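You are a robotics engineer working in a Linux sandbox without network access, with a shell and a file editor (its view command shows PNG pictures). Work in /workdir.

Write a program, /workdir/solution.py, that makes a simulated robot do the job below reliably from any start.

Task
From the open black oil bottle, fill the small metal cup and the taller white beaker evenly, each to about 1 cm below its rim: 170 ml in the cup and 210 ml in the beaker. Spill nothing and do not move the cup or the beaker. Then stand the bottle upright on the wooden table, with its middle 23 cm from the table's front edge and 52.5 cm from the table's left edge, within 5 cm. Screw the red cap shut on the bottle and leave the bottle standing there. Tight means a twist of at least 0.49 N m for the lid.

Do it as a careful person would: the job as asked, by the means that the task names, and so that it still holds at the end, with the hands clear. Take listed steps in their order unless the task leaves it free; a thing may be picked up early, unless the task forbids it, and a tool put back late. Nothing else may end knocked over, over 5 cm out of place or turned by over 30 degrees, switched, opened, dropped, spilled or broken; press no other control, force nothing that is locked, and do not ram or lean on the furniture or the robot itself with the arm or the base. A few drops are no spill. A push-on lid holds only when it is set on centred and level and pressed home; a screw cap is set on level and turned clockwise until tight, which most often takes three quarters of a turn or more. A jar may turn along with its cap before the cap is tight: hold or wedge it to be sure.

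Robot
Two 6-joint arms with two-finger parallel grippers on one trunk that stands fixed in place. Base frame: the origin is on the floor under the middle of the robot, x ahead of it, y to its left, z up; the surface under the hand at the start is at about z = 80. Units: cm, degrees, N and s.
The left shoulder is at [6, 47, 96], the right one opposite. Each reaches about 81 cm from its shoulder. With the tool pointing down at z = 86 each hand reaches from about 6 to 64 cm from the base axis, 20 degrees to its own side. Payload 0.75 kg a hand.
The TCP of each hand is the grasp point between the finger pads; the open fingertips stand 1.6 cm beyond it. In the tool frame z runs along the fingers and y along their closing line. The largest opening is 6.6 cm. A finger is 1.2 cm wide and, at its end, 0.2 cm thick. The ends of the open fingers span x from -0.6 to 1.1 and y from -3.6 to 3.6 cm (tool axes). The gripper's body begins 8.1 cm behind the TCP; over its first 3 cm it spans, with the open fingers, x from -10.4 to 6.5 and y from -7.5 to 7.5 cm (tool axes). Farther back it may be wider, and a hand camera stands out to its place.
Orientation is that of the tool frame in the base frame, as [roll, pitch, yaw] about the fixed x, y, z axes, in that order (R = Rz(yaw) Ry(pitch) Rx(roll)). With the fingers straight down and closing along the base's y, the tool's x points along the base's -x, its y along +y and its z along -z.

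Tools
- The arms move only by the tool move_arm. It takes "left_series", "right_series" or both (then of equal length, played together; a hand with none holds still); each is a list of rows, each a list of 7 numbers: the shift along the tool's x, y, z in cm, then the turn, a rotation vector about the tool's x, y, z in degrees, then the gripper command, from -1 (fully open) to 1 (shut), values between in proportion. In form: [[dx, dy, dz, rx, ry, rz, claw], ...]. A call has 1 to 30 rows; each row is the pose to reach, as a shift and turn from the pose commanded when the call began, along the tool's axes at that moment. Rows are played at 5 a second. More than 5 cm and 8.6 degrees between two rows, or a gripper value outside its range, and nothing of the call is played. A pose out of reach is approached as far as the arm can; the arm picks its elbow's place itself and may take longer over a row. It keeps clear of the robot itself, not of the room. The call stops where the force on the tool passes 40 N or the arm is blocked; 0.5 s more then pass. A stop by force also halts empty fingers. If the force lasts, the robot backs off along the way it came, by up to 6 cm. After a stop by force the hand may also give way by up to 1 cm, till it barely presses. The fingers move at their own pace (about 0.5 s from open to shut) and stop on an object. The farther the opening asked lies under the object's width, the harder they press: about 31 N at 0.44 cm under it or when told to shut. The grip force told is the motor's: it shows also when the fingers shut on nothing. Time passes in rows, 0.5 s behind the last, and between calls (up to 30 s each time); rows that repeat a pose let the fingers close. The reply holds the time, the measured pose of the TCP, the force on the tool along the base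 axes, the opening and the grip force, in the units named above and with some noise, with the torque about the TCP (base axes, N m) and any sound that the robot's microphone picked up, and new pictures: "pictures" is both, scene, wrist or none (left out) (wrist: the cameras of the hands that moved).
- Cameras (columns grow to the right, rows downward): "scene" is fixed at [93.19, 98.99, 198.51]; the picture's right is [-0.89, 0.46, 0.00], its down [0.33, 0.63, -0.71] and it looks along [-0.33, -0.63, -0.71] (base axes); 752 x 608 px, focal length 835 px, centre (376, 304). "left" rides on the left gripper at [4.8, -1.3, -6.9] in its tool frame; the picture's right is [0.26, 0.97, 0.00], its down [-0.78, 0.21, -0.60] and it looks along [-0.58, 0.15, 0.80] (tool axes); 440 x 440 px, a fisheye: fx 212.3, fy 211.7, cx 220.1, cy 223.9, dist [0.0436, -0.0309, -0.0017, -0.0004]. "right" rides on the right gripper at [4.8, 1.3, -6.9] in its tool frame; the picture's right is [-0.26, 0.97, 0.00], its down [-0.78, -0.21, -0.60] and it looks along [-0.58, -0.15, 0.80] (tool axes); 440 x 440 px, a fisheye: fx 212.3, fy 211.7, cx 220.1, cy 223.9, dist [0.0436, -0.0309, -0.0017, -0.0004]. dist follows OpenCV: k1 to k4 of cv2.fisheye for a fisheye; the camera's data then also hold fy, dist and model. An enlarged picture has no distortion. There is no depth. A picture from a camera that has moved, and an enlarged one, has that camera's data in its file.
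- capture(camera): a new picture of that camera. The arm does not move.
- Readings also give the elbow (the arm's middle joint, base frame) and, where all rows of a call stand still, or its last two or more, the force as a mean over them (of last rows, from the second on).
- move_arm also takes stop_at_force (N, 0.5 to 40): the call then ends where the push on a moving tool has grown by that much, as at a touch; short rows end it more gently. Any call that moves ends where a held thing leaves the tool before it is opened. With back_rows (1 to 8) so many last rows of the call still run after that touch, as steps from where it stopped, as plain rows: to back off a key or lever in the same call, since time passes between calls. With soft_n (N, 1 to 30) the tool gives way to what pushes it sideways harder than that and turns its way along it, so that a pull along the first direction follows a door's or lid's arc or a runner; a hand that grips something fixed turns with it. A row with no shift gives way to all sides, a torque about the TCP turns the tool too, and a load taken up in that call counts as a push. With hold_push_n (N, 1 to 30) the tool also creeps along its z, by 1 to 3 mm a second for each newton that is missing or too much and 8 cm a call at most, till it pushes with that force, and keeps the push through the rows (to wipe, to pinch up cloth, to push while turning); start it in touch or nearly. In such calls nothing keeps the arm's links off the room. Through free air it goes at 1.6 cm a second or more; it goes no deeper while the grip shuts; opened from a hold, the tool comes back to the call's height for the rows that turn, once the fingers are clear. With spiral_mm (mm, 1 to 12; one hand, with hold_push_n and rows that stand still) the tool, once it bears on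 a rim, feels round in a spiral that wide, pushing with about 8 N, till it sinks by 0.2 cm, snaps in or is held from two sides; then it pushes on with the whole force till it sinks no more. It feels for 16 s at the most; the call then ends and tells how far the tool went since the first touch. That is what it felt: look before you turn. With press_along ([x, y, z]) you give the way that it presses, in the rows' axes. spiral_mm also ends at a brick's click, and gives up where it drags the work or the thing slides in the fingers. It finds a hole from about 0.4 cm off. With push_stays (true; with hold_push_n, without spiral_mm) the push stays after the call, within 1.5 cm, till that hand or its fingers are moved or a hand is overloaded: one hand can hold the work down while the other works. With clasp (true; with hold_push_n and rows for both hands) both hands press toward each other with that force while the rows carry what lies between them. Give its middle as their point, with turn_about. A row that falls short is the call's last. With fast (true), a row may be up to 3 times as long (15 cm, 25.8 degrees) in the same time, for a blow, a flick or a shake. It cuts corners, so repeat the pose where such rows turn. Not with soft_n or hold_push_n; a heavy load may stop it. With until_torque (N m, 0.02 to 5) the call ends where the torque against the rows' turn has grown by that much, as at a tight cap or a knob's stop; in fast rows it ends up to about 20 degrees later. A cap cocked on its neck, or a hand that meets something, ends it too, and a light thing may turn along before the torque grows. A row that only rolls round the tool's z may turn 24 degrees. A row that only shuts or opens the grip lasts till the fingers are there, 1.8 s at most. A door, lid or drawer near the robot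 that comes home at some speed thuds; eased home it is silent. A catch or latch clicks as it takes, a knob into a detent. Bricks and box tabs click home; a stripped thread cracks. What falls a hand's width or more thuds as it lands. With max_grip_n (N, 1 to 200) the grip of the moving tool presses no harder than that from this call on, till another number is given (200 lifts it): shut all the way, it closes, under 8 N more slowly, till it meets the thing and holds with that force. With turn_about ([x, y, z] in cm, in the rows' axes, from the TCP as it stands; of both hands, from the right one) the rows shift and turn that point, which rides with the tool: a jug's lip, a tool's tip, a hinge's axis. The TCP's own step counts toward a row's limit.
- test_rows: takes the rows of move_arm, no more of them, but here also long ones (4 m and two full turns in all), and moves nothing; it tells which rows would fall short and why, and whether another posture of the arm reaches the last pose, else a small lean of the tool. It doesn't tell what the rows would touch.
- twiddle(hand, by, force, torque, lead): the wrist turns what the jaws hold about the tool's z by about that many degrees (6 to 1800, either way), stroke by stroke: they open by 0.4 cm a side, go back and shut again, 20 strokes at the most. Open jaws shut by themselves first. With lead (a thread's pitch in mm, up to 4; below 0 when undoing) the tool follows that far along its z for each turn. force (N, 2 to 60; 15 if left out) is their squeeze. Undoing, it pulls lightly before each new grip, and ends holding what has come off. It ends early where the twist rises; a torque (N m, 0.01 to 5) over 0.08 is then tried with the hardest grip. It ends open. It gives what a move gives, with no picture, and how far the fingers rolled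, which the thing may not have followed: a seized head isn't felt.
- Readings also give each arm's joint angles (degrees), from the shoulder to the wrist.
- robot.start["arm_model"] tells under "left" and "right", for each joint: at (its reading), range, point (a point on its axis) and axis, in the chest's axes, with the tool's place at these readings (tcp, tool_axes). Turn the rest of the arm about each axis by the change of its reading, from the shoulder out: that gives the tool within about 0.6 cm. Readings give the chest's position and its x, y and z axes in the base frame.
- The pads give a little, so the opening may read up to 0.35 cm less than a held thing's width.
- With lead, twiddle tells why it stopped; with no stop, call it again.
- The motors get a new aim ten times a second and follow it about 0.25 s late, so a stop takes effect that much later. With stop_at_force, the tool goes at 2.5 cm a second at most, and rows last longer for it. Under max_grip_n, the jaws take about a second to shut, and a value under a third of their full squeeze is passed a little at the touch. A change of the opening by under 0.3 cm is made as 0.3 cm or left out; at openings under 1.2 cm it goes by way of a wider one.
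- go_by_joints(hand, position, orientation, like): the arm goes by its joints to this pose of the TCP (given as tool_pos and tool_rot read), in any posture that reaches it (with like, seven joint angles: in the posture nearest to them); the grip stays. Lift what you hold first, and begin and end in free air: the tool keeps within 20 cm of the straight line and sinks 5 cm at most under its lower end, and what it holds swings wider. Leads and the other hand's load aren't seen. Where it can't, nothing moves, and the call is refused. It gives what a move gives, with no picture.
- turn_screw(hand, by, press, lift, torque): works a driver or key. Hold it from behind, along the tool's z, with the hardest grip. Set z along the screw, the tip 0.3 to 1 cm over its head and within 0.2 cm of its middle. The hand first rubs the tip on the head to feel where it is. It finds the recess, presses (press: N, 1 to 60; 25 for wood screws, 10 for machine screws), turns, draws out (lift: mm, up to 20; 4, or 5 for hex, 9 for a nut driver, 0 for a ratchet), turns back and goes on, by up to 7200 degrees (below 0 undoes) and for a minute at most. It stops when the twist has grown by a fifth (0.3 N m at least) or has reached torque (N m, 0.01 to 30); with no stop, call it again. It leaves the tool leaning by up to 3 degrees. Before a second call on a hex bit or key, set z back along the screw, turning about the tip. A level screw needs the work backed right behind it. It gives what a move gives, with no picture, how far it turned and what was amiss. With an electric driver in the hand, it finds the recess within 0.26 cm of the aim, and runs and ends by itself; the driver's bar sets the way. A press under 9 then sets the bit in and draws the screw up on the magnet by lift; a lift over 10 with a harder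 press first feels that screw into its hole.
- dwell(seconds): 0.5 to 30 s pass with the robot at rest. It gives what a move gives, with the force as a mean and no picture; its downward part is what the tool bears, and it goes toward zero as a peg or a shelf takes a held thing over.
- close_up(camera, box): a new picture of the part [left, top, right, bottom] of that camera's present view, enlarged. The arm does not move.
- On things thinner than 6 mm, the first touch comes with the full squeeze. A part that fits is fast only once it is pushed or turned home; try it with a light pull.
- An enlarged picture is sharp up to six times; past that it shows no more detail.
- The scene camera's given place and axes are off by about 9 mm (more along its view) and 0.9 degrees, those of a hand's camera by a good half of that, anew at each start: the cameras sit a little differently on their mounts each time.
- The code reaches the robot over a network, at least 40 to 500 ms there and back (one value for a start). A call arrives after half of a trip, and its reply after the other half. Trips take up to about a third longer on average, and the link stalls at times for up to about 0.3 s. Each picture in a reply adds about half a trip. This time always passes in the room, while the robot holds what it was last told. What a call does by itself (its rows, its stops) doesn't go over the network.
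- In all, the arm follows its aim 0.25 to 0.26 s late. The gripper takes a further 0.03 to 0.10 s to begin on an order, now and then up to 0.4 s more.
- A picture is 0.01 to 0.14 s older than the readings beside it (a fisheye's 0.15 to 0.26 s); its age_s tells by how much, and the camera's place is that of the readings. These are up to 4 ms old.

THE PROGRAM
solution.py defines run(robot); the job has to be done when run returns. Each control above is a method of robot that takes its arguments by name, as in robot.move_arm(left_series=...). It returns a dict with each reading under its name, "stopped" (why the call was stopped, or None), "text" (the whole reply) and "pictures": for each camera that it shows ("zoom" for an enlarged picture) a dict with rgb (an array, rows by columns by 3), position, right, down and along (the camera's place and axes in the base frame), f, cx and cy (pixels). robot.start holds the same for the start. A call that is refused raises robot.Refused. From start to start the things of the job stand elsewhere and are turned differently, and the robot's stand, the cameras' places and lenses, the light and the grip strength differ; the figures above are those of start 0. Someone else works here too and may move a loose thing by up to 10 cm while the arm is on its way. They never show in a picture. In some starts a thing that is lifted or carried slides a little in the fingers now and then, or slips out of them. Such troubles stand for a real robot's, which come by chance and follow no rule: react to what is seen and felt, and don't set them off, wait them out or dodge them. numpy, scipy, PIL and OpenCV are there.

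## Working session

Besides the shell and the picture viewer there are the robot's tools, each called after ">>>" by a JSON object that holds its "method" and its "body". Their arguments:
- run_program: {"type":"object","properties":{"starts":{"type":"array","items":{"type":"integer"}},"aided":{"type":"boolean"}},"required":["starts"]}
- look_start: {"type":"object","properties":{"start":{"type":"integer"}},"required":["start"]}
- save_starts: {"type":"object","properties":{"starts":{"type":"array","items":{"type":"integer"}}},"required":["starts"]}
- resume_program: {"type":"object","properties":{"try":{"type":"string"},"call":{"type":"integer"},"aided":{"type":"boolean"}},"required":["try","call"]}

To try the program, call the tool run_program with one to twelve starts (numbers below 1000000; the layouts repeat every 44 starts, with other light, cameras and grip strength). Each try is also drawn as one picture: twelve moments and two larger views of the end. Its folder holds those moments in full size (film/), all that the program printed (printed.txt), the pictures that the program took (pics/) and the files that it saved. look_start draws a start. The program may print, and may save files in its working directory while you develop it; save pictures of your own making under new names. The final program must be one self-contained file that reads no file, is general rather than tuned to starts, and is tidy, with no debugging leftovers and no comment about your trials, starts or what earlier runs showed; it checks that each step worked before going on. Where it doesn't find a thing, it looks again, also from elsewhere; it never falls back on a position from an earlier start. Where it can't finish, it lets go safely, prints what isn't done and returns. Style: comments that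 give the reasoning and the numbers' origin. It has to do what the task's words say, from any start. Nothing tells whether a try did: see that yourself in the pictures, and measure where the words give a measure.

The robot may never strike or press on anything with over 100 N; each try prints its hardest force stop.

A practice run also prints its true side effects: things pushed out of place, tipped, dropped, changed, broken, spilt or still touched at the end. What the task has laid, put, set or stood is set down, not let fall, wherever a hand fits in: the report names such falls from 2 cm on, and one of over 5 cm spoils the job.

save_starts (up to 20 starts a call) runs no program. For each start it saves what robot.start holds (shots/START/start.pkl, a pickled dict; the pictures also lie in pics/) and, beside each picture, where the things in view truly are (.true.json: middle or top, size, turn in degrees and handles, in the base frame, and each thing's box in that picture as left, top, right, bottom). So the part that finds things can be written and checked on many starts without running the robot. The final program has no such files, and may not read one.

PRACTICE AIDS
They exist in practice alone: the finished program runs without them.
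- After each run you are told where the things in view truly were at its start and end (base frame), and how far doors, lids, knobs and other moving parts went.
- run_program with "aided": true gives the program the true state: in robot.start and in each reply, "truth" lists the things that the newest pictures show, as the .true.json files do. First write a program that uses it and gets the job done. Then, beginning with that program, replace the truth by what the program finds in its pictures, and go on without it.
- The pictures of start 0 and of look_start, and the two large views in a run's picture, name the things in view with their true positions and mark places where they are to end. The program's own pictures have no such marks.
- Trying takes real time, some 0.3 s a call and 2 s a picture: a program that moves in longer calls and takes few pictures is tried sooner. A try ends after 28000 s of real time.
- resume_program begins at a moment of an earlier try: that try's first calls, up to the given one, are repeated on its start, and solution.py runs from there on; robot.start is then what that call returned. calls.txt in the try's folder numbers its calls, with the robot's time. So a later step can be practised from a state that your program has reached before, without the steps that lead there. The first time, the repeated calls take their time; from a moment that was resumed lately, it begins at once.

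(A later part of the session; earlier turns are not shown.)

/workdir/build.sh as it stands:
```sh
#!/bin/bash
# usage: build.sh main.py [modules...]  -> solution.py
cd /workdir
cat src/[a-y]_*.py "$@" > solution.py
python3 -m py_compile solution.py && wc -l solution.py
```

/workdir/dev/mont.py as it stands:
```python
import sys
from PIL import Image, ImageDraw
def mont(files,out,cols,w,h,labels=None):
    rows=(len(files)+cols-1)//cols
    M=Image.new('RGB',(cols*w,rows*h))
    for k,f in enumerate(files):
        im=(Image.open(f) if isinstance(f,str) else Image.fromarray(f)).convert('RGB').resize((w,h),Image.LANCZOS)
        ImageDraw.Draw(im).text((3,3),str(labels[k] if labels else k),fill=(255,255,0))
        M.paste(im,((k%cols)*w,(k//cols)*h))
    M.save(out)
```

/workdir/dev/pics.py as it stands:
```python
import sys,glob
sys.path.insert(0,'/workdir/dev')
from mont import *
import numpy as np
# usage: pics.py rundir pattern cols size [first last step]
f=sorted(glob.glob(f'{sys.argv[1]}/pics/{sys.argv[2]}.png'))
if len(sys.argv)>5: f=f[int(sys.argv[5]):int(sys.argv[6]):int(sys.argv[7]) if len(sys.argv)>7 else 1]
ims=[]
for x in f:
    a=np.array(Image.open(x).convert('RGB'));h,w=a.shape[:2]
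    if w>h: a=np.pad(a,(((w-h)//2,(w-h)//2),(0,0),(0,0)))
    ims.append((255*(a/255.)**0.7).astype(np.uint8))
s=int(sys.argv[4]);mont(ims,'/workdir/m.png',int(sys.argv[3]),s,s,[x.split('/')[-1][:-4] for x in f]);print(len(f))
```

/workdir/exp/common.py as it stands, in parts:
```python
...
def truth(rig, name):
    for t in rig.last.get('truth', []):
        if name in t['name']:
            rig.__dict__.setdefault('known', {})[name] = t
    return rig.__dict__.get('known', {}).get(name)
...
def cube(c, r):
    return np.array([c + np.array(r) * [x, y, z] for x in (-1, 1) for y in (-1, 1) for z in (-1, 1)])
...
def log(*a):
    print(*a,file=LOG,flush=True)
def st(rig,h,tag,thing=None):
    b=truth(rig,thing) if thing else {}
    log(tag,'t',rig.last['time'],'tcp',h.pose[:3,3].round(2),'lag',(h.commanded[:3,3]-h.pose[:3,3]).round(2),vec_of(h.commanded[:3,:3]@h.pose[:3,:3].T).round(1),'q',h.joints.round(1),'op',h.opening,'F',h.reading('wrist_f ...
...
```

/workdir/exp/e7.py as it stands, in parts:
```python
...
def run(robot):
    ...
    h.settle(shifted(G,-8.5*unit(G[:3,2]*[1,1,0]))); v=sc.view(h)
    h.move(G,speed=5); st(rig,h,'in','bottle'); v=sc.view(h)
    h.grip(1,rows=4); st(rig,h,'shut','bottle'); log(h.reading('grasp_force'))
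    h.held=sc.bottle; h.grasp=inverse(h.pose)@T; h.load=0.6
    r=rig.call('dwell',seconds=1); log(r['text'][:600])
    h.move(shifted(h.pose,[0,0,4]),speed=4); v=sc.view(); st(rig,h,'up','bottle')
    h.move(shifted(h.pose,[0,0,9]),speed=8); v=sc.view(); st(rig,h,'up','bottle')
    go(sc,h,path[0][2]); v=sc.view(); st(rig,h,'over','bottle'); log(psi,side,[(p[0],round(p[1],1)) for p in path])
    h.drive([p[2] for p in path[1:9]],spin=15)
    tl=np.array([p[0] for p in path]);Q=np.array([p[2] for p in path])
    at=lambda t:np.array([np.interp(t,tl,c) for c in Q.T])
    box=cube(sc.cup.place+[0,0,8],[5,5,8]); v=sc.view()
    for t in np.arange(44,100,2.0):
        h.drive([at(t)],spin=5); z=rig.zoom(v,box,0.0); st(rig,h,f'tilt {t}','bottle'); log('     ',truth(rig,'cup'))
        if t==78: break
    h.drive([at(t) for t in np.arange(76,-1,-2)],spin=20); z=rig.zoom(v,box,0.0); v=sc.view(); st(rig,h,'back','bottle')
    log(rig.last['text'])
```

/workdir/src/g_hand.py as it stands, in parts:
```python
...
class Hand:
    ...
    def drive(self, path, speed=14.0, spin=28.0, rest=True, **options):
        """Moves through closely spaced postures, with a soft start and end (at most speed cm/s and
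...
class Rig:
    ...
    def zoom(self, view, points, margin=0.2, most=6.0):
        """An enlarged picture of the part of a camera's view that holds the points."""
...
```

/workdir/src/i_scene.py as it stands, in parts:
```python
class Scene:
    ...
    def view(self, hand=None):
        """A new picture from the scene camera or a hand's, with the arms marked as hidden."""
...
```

```bash
cd /workdir; cut -c1-330 runs/011_start0/log.txt | grep -v "^      {" | head -70;  grep "^      {" runs/011_start0/log.txt | tail -1
```

```text
bottle [36.29  2.01] [ 0.22 -0.17] -2.2
cup [ 52.47 -15.55] [ 0.29 -0.13] 
beaker [ 29.52 -22.09] [ 0.14 -0.27] 
cap [22.72 14.13] [ 0.05 -0.25] 
right True True [ 0.87 -0.12 -0.28  0.46 -0.84 -2.41 -0.42  0.7  -0.11]
left True True [-0.05 -0.17  0.51  1.1   2.5  -2.38  0.51  1.48  0.32]
route 21 0.0
0 0 10 [ 78.  44.  84. -90.  73. 127.] 26.0 3.5
    [(0, -1, np.float64(97.3)), (15, -1, np.float64(96.5)), (30, -1, np.float64(97.4)), (45, 1, np.float64(91.3)), (60, 1, np.float64(93.9)), (75, 1, np.float64(95.0)), (90, 1, np.float64(95.5)), (105, 1, np.float64(94.7)), (315, -1, np.float64(95.2)), (330, -1, np.float64(93.9)), (345, -1, np.float64(91.3))]
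0 0 10 [ 78.  44.  84.  90. -73. -53.] 22.5 3.5
    [(0, -1, np.float64(97.3)), (15, -1, np.float64(96.5)), (60, 1, np.float64(93.9)), (75, 1, np.float64(95.0)), (90, 1, np.float64(95.5)), (105, 1, np.float64(94.7)), (120, 1, np.float64(91.3)), (135, 1, np.float64(91.3)), (150, 1, np.float64(91.3)), (165, 1, np.float64(91.3)), (180, 1, np.float64(91.3)), (240, -1, np.float64(
0 180 10 [ 78.  45.  84. -91.  73. -52.] 25.4 -1.5
0 180 10 [ 78.  45.  84.  89. -73. 128.] 22.5 -1.5
route 39 0.0
pre t 27.8 tcp [24.36  1.2  92.87] lag [ 1.17 -0.49  1.08] [ 3.7 -0.1 -0.3] q [ 91.   39.3  88.9  98.8 -83.1 -53.5] op 6.61 F [1.2, -2.8, -1.0] 
True [ 0.31  0.06 -0.71  0.45 -0.34 -3.08 -0.81  1.08 -0.07]
close 0.8272251308900523 0.9408866995073891 [ 0.05 -0.11  0.  ] -0.04070464074435276
in t 37.3 tcp [35.44  1.82 91.38] lag [ 1.06 -1.09  1.29] [ 3.9 -0.9 -0.1] q [ 77.3  43.4  85.1  89.5 -72.5 -53.1] op 6.61 F [-1.7, -4.8, 0.7] [36.7, 0.8, 91.1] 4.0 0 
shut t 39.1 tcp [35.43  1.85 91.43] lag [ 1.07 -1.12  1.24] [ 3.9 -0.8 -0.3] q [ 77.3  43.3  85.2  89.2 -72.4 -52.9] op 5.74 F [0.7, 0.9, -0.2] [36.7, 0.5, 91.2] 4.0 1 
31.1
time: 40.8
left_tool_pos: [33.41, 42.97, 117.52]
left_tool_rot: [-179.2, 13.9, 172.8]
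left_wrist_force: [1.4, -0.7, 0.2]
left_mean force: [1.02, -0.42, 0.51]
left_torque: [0.05, 0.04, 0.0]
left_opening: 6.61
left_grasp_force: 0.1
left_joint angles: [8.0, -20.8, 0.0, 89.8, 0.6, 97.1, 0.8]
left_elbow: [1.0, 47.7, 126.2]
right_tool_pos: [36.44, 0.53, 91.25]
right_tool_rot: [168.5, 79.5, 170.1]
right_wrist_force: [0.8, 1.5, -0.2]
right_mean force: [0.41, 1.01, 0.04]
right_torque: [0.04, -0.07, 0.02]
right_opening: 5.74
right_grasp_force: 30.9
right_joint angles: [77.0, 43.2, 0.0, 85.9, 88.9, -72.2
up t 43.6 tcp [35.38  1.75 94.33] lag [ 1.13 -1.05  2.92] [ 5.3 -1.7 -0.1] q [ 77.3  39.6  85.1  91.4 -72.3 -58.1] op 5.74 F [-0.4, -3.7, -9.6] [36.7, 0.4, 94.1] 4.0 1 
up t 46.9 tcp [ 35.4    1.72 102.55] lag [ 1.02 -1.42  3.12] [ 5.3 -1.6 -0.4] q [ 77.3  31.7  81.5  95.2 -72.9 -70.6] op 5.74 F [-0.1, -0.7, -9.2] [36.7, 0.4, 102.3] 4.0 1 
route 27 0.0
over t 56.1 tcp [ 53.1  -16.48 101.27] lag [ 0.84 -1.41  1.86] [ 1.5  1.2 -1.2] q [ 13.6  26.   94.6 -85.2 -60.6  59.6] op 5.74 F [-1.2, 1.0, -5.6] [53.9, -17.3, 101.0] 78.0 1 
165 1 [(0, np.float64(110.6)), (5, np.float64(110.4)), (10, np.float64(109.8)), (15, np.float64(108.4)), (20, np.float64(105.9)), (25, np.float64(102.1)), (30, np.float64(100.7)), (35, np.float64(99.8)), (40, np.float64(98.7)), (45, np.float64(97.5)), (50, np.float64(96.3)), (55, np.float64(94.8)), (60, np.float64(93.3)), (65, n
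tilt 44.0 t 64.6 tcp [ 59.38 -18.04  92.43] lag [ 1.01 -1.42  1.85] [ 1.5  0.7 -0.8] q [ 11.4  42.4  87.1 -73.3 -60.    3.5] op 5.74 F [-4.6, -0.4, -2.9] [60.1, -18.9, 92.2] 77.0 43 
tilt 46.0 t 66.7 tcp [ 59.67 -18.21  91.88] lag [ 0.95 -1.31  2.04] [ 1.7  0.6 -0.8] q [ 11.3  43.4  86.6 -72.7 -60.    0.9] op 5.74 F [-5.0, -1.2, -2.4] [60.4, -19.1, 91.6] 77.0 44 
tilt 48.0 t 68.7 tcp [ 59.71 -18.2   91.56] lag [ 1.13 -1.38  2.18] [ 1.4  0.2 -0.8] q [ 11.3  43.9  86.7 -71.8 -60.4  -1.6] op 5.74 F [-0.8, -0.6, -5.1] [60.4, -19.1, 91.3] 77.0 46 
tilt 50.0 t 71.0 tcp [ 59.99 -18.33  91.26] lag [ 1.03 -1.3   2.25] [ 1.5  0.2 -0.8] q [ 11.1  44.6  86.  -71.6 -60.4  -3.8] op 5.74 F [-3.1, -1.2, -5.4] [60.7, -19.2, 91.0] 76.0 48 
tilt 52.0 t 73.2 tcp [ 60.09 -18.24  91.1 ] lag [ 1.09 -1.43  2.15] [ 1.5  0.4 -0.7] q [ 11.3  45.   85.9 -70.8 -60.4  -6.8] op 5.74 F [-4.0, 0.1, -2.2] [60.8, -19.1, 90.9] 76.0 50 
tilt 54.0 t 75.3 tcp [ 60.22 -18.37  90.72] lag [ 1.12 -1.33  2.27] [ 1.6  0.3 -0.5] q [ 11.2  45.6  85.9 -70.2 -60.6  -9.3] op 5.74 F [-7.5, -1.5, -4.3] [60.9, -19.3, 90.5] 76.0 52 
tilt 56.0 t 77.6 tcp [ 60.41 -18.37  90.59] lag [ 1.08 -1.37  2.13] [ 1.6  0.3 -0.6] q [ 11.1  46.1  85.4 -69.9 -60.6 -11.3] op 5.74 F [-3.4, -0.9, -3.2] [61.1, -19.3, 90.3] 76.0 54 
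tilt 58.0 t 79.8 tcp [ 60.41 -18.35  90.14] lag [ 1.21 -1.43  2.24] [ 1.4  0.1 -0.8] q [ 11.1  46.8  85.2 -69.4 -61.1 -13.8] op 5.74 F [-12.2, -1.6, -2.6] [61.1, -19.2, 89.9] 76.0 56 
tilt 60.0 t 82.1 tcp [ 60.66 -18.54  89.87] lag [ 1.1  -1.28  2.24] [ 1.4  0.2 -0.5] q [ 11.   47.5  84.8 -68.7 -61.4 -16.6] op 5.74 F [-5.3, -2.4, -4.4] [61.4, -19.4, 89.6] 76.0 58 
tilt 62.0 t 84.4 tcp [ 60.68 -18.41  89.94] lag [ 1.19 -1.43  2.05] [ 1.4  0.2 -0.7] q [ 11.1  47.6  84.7 -68.4 -61.5 -18.5] op 5.74 F [-4.3, 0.5, -2.9] [61.4, -19.3, 89.7] 76.0 60 
tilt 64.0 t 86.7 tcp [ 60.94 -18.63  89.67] lag [ 1.03 -1.24  2.2 ] [ 1.5  0.3 -0.4] q [ 10.9  48.2  84.4 -67.9 -61.6 -21.2] op 5.74 F [12.2, 1.1, -7.1] [61.6, -19.5, 89.4] 76.0 62 
tilt 66.0 t 88.9 tcp [ 60.92 -18.42  89.72] lag [ 1.14 -1.47  2.14] [ 1.5  0.1 -0.5] q [ 11.1  48.3  84.3 -67.5 -61.6 -23.1] op 5.74 F [-7.5, -1.7, -2.3] [61.6, -19.3, 89.4] 76.0 64 
tilt 68.0 t 91.2 tcp [ 61.07 -18.55  89.88] lag [ 1.06 -1.36  2.08] [ 1.4  0.3 -0.3] q [ 11.   48.3  84.2 -67.  -61.8 -25.4] op 5.74 F [2.5, 0.8, -5.6] [61.7, -19.5, 89.6] 76.0 66 
tilt 70.0 t 93.4 tcp [ 61.11 -18.54  89.89] lag [ 1.09 -1.39  2.17] [ 1.4  0.1 -0.5] q [ 11.   48.5  84.  -66.9 -62.1 -27.3] op 5.74 F [-1.8, -1.5, -4.6] [61.8, -19.4, 89.6] 76.0 68 
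tilt 72.0 t 95.8 tcp [ 61.17 -18.57  89.99] lag [ 1.07 -1.37  2.26] [ 1.5  0.4 -0.3] q [ 11.   48.4  84.1 -66.3 -62.1 -29.9] op 5.74 F [9.9, 0.8, -8.3] [61.9, -19.5, 89.7] 75.0 71 
tilt 74.0 t 97.8 tcp [ 61.14 -18.59  90.1 ] lag [ 1.14 -1.38  2.34] [ 1.7  0.3 -0.5] q [ 11.   48.4  84.1 -66.3 -62.3 -31.6] op 5.74 F [-7.6, -1.5, -3.5] [61.8, -19.5, 89.8] 76.0 72 
tilt 76.0 t 100.1 tcp [ 61.32 -18.63  90.43] lag [ 0.98 -1.35  2.2 ] [ 1.4  0.6 -0.3] q [ 10.9  48.4  83.9 -65.7 -62.6 -33.8] op 5.74 F [5.7, 1.0, -6.8] [62.0, -19.5, 90.2] 75.0 74 
tilt 78.0 t 102.4 tcp [ 61.18 -18.6   90.39] lag [ 1.13 -1.38  2.44] [ 1.5  0.3 -0.5] q [ 10.9  48.4  84.1 -65.6 -62.9 -35.7] op 5.74 F [8.3, 0.9, -7.4] [61.9, -19.5, 90.1] 75.0 76 
back t 110.9 tcp [ 53.43 -16.45 100.21] lag [ 0.77 -1.44  2.58] [ 1.8  0.6 -1.2] q [ 13.6  27.4  94.7 -83.9 -60.4  59.2] op 5.74 F [-6.1, 0.9, -9.3] [54.2, -17.3, 100.0] 77.0 2 
taken
      {'name': 'oil cup', 'centre': [52.8, -16.8, 83.8], 'size': [6.6, 6.4, 7.5], 'yaw': 176.0, 'tilt': 0, 'foot_top_z': [80.0, 87.5]}
```

```bash
cd /workdir; ls runs/011_start0/ runs/011_start0/pics | tr '\n' ' ' | cut -c1-900; python3 dev/pics.py runs/011_start0 '*zoom' 4 376 7 100 1; tail -3 runs/011_start0/log.txt | cut -c1-400; tail -5 runs/011_start0/calls.txt | cut -c1-200
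```

```text
runs/011_start0/: calls.txt film film.png log.txt pics printed.txt solution.py  runs/011_start0/pics: 000_left.json 000_left.png 000_right.json 000_right.png 000_scene.json 000_scene.png 001_scene.json 001_scene.png 002_scene.json 002_scene.png 003_zoom.json 003_zoom.png 004_zoom.json 004_zoom.png 005_zoom.json 005_zoom.png 006_zoom.json 006_zoom.png 007_zoom.json 007_zoom.png 008_right.json 008_right.png 009_right.json 009_right.png 010_left.json 010_left.png 011_left.json 011_left.png 021_right.json 021_right.png 022_right.json 022_right.png 026_right.json 026_right.png 028_right.json 028_right.png 033_scene.json 033_scene.png 035_scene.json 035_scene.png 039_scene.json 039_scene.png 042_scene.json 042_scene.png 044_zoom.json 044_zoom.png 046_zoom.json 046_zoom.png 049_zoom.json 049_zoom.png 051_zoom.json 051_zoom.png 053_zoom.json 053_zoom.png 056_zoom.json 056_zoom.png 058_zoom.json 
17
      {'name': 'oil cup', 'centre': [52.8, -16.8, 83.8], 'size': [6.6, 6.4, 7.5], 'yaw': 176.0, 'tilt': 0, 'foot_top_z': [80.0, 87.5]}
back t 110.9 tcp [ 53.43 -16.45 100.21] lag [ 0.77 -1.44  2.58] [ 1.8  0.6 -1.2] q [ 13.6  27.4  94.7 -83.9 -60.4  59.2] op 5.74 F [-6.1, 0.9, -9.3] [54.2, -17.3, 100.0] 77.0 2 
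taken
70 102.5 s close_up
71 109.2 s move_arm
72 110.9 s move_arm
73 111.0 s close_up
74 111.2 s capture
```

View /workdir/m.png

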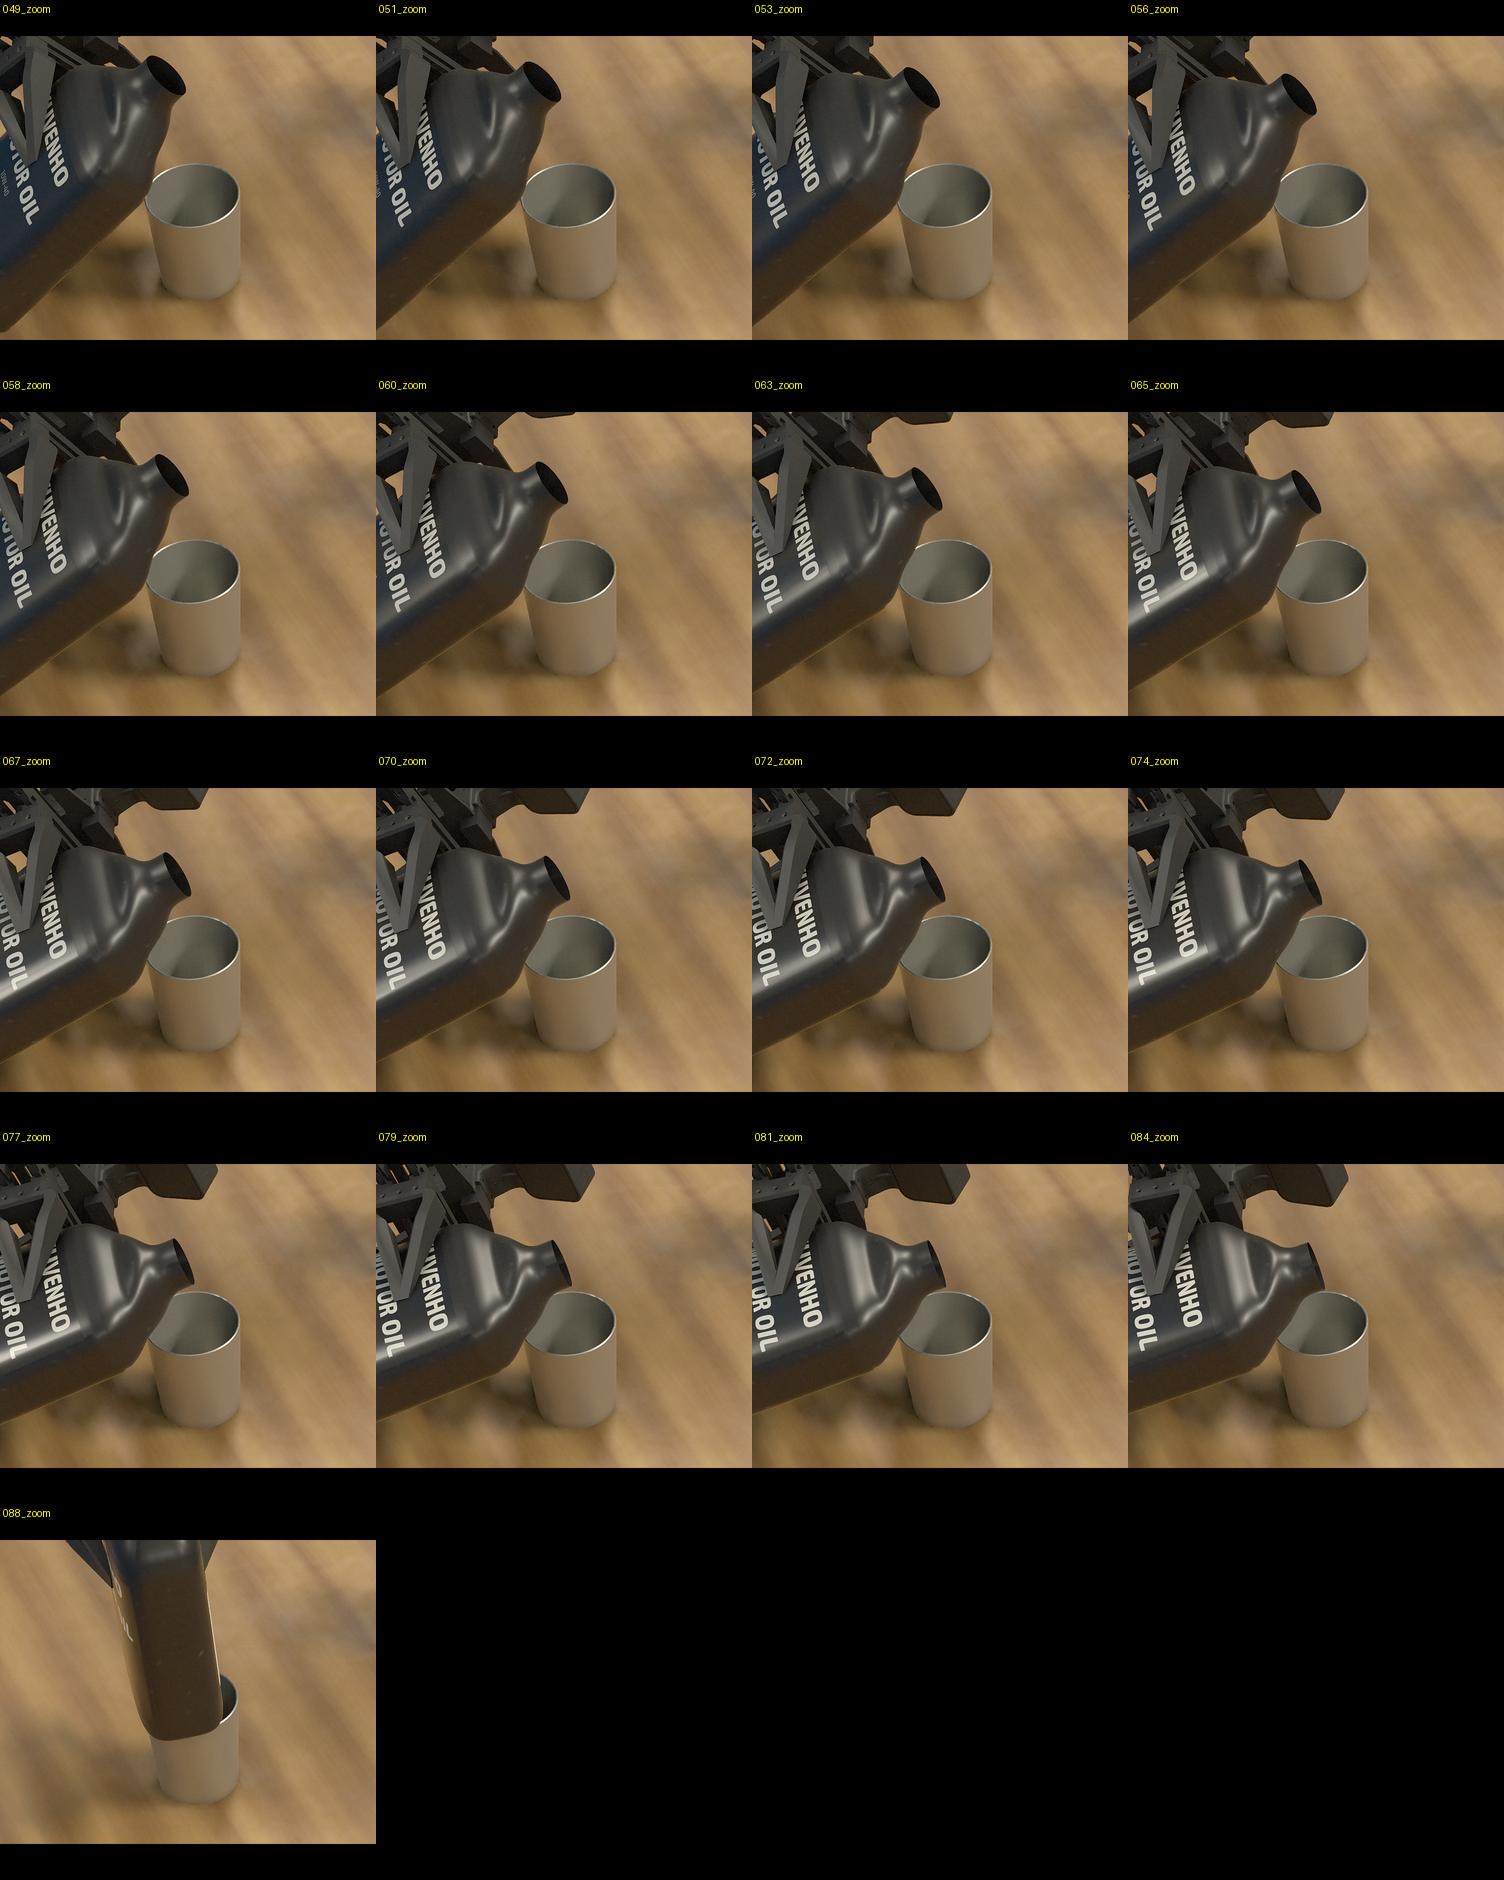

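```bash
cd /workdir; python3 - <<'EOF'
s=open('exp/e7.py').read()
a=s.index("    h.drive([p[2] for p in path[1:9]]")
s=s[:a]+'''    h.drive([p[2] for p in path[1:16]],spin=15)
    tl=np.array([p[0] for p in path]);Q=np.array([p[2] for p in path])
    at=lambda t:np.array([np.interp(t,tl,c) for c in Q.T])
    box=cube(sc.cup.place+[0,0,8],[4,4,5]); v=sc.view()
    for t in np.arange(78,98.1,1.0):
        h.drive([at(t)],spin=5); z=rig.zoom(v,box,0.0); st(rig,h,f'tilt {t}','bottle'); log('     ',truth(rig,'cup'))
    h.drive([at(t) for t in np.arange(96,40,-2)],spin=20); z=rig.zoom(v,box,0.0); v=sc.view(); st(rig,h,'back','bottle')
    log(rig.last['truth'])
'''
open('exp/e7.py','w').write(s)
EOF
./build.sh exp/common.py exp/e7.py
```

```text
1363 solution.py
```

>>> {"method": "run_program", "body": {"starts": [0], "aided": true}}

```text
start 0: the program ran to its end; ended at 115 s after 81 calls; force stops 0; side effects: oil bottle tipped; spilled 171 ml or g; oil bottle is still touched; something was spilt; picture: runs/012_start0/film.png
truly, at the start (base frame, cm): motor oil bottle middle [36.7, 0.8, 91.1], turned 4.0 degrees; oil cup middle [52.8, -16.8, 83.8], turned 176.0 degrees; coolant beaker middle [30.0, -23.2, 84.5], turned 167.0 degrees; long wooden table top [50.0, 2.5, 80.0], turned 90.0 degrees; lid middle [23.3, 13.0, 81.1], turned 90.0 degrees
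truly, at the end (base frame, cm): motor oil bottle middle [60.1, -18.7, 92.7], turned 76.0 degrees; oil cup middle [52.8, -16.8, 83.8], turned 176.0 degrees; coolant beaker middle [30.0, -23.2, 84.5], turned 167.0 degrees; long wooden table top [50.0, 2.5, 80.0], turned 90.0 degrees
```

```bash
cd /workdir; grep "^tilt" runs/012_start0/log.txt | sed 's/lag.*F/F/'; tail -1 runs/012_start0/log.txt; python3 dev/pics.py runs/012_start0 '*zoom' 5 300 5 100 1
```

```text
tilt 78.0 t 70.0 tcp [ 61.22 -18.54  90.71] F [8.6, 0.9, -8.5] [62.0, -19.3, 90.4] 76.0 77 
tilt 79.0 t 71.9 tcp [ 61.2  -18.55  90.76] F [-1.3, 0.0, -7.4] [61.9, -19.3, 90.5] 76.0 78 
tilt 80.0 t 73.8 tcp [ 61.22 -18.56  90.87] F [3.0, -0.9, -6.4] [62.0, -19.4, 90.6] 76.0 79 
tilt 81.0 t 75.6 tcp [ 61.22 -18.56  90.92] F [-0.7, -0.3, -5.6] [62.0, -19.3, 90.6] 76.0 80 
tilt 82.0 t 77.5 tcp [ 61.27 -18.56  91.03] F [1.7, -1.6, -8.0] [62.0, -19.4, 90.7] 75.0 81 
tilt 83.0 t 79.3 tcp [ 61.18 -18.54  91.09] F [-1.9, -1.1, -8.1] [61.9, -19.3, 90.8] 76.0 82 
tilt 84.0 t 81.2 tcp [ 61.14 -18.55  91.07] F [-0.4, -0.3, -8.7] [61.9, -19.3, 90.8] 75.0 83 
tilt 85.0 t 83.1 tcp [ 61.25 -18.59  91.16] F [5.5, 0.7, -9.5] [62.0, -19.4, 90.9] 75.0 84 
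tilt 86.0 t 85.0 tcp [ 61.18 -18.59  91.17] F [0.8, 0.4, -8.8] [61.9, -19.4, 90.9] 75.0 85 
tilt 87.0 t 87.0 tcp [ 61.2  -18.54  91.31] F [-0.4, 0.3, -8.9] [61.9, -19.3, 91.0] 75.0 86 
tilt 88.0 t 89.1 tcp [ 61.15 -18.5   91.35] F [0.2, 0.1, -8.9] [61.9, -19.3, 91.1] 75.0 87 
tilt 89.0 t 91.3 tcp [ 61.14 -18.52  91.44] F [0.6, 0.4, -9.4] [61.9, -19.3, 91.2] 75.0 87 
tilt 90.0 t 93.3 tcp [ 61.13 -18.51  91.95] F [5.0, -0.7, -10.6] [61.9, -19.3, 91.7] 75.0 89 
tilt 91.0 t 95.3 tcp [ 61.18 -18.5   92.29] F [11.6, 0.8, -9.7] [61.9, -19.3, 92.0] 75.0 90 
tilt 92.0 t 97.2 tcp [ 61.1  -18.45  92.37] F [5.5, 0.6, -8.8] [61.8, -19.3, 92.1] 75.0 91 
tilt 93.0 t 99.0 tcp [ 61.05 -18.51  92.87] F [-3.5, -2.0, -7.6] [61.8, -19.3, 92.6] 75.0 92 
tilt 94.0 t 100.9 tcp [ 61.03 -18.49  92.89] F [2.0, 0.6, -10.2] [61.8, -19.3, 92.6] 75.0 93 
tilt 95.0 t 102.8 tcp [ 60.96 -18.43  93.24] F [-5.7, -1.6, -6.7] [61.7, -19.2, 92.9] 75.0 94 
tilt 96.0 t 104.6 tcp [ 61.06 -18.48  93.6 ] F [2.0, 0.1, -6.4] [61.8, -19.3, 93.3] 75.0 96 
tilt 97.0 t 106.3 tcp [ 60.92 -18.43  93.44] F [3.2, 1.7, -7.9] [61.7, -19.2, 93.1] 75.0 96 
tilt 98.0 t 108.1 tcp [ 60.85 -18.41  94.17] F [0.4, 0.1, -6.4] [61.6, -19.2, 93.9] 75.0 98 
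[{'name': 'motor oil bottle', 'centre': [60.1, -18.7, 92.7], 'size': [11.7, 5.8, 22.3], 'yaw': 76.0, 'tilt': 42, 'foot_top_z': [82.4, 103.0]}, {'name': 'oil cup', 'centre': [52.8, -16.8, 83.8], 'size': [6.6, 6.4, 7.5], 'yaw': 176.0, 'tilt': 0, 'foot_top_z': [80.0, 87.5]}, {'name': 'coolant beaker', 'centre': [30.0, -23.2, 84.5], 'size': [6.8, 6.6, 9.0], 'yaw': 167.0, 'tilt': 0, 'foot_top_z': [80.0, 89.0]}, {'name': 'long wooden table', 'top': [50.0, 2.5, 80.0], 'size': [99.0, 54.0], 'yaw': 90.0}]
22
```

View /workdir/m.png

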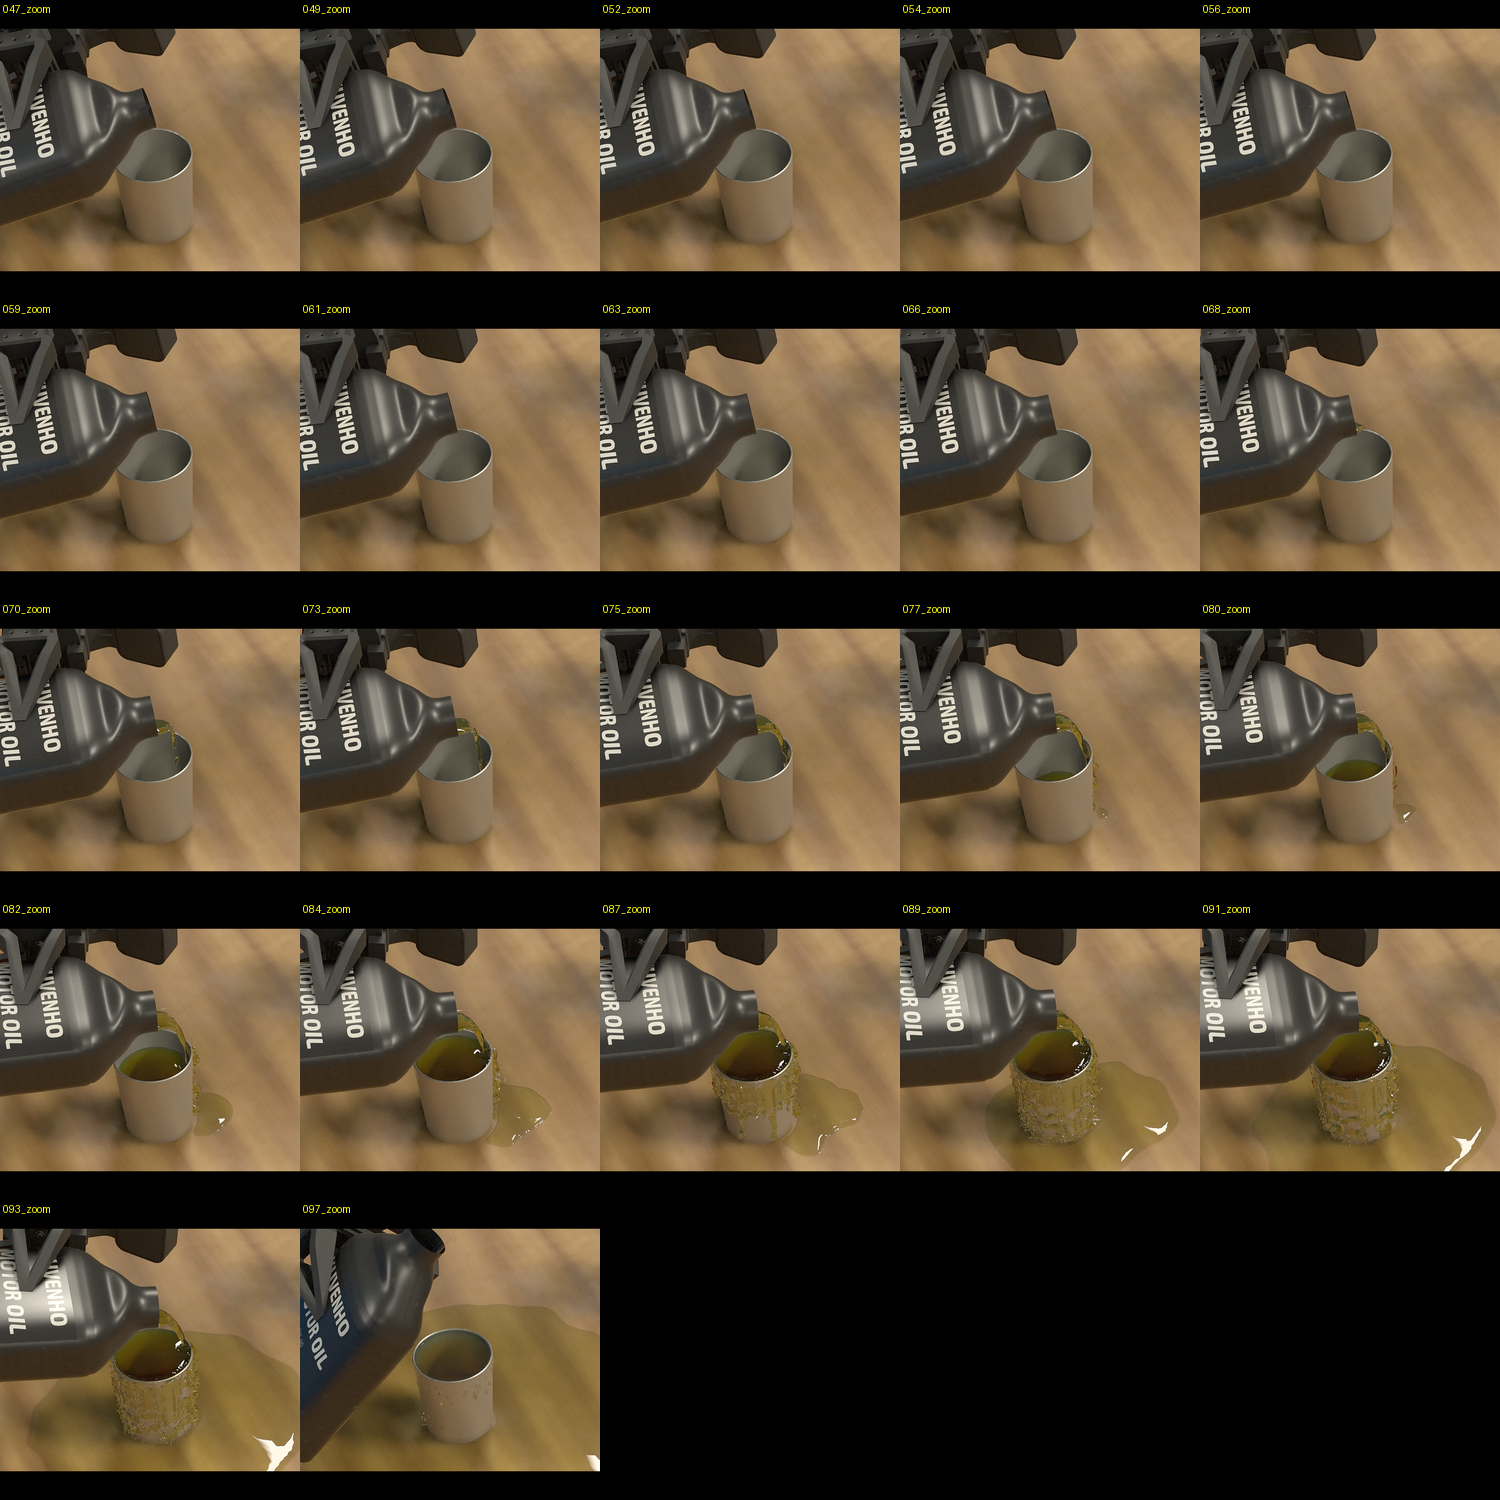

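```bash
cd /workdir; python3 - <<'EOF'
from PIL import Image
import numpy as np,sys
sys.path.insert(0,'dev')
from mont import mont
ims=[np.array(Image.open(f'runs/012_start0/pics/{n:03d}_zoom.png').convert('RGB').crop((260,130,560,430))) for n in (68,70,73,75,77,80,82,84,97)]
mont(ims,'m.png',3,480,480,(68,70,73,75,77,80,82,84,97))
EOF
cat runs/012_start0/pics/080_zoom.json; sed -n 45,62p runs/012_start0/calls.txt
```

```text
{"position": [93.19, 98.99, 198.51], "right": [-0.8858, 0.464, 0.0], "down": [0.3277, 0.6257, -0.7079], "along": [-0.3284, -0.6271, -0.7063], "f": 5008.1, "cx": 908.4, "cy": 501.9, "age_s": 0.074}45 77.5 s move_arm
46 77.6 s close_up
47 79.3 s move_arm
48 79.5 s close_up
49 81.2 s move_arm
50 81.4 s close_up
51 83.1 s move_arm
52 83.2 s close_up
53 85.0 s move_arm
54 85.1 s close_up
55 87.0 s move_arm
56 87.2 s close_up
57 89.1 s move_arm
58 89.2 s close_up
59 91.3 s move_arm
60 91.4 s close_up
61 93.3 s move_arm
62 93.5 s close_up
```

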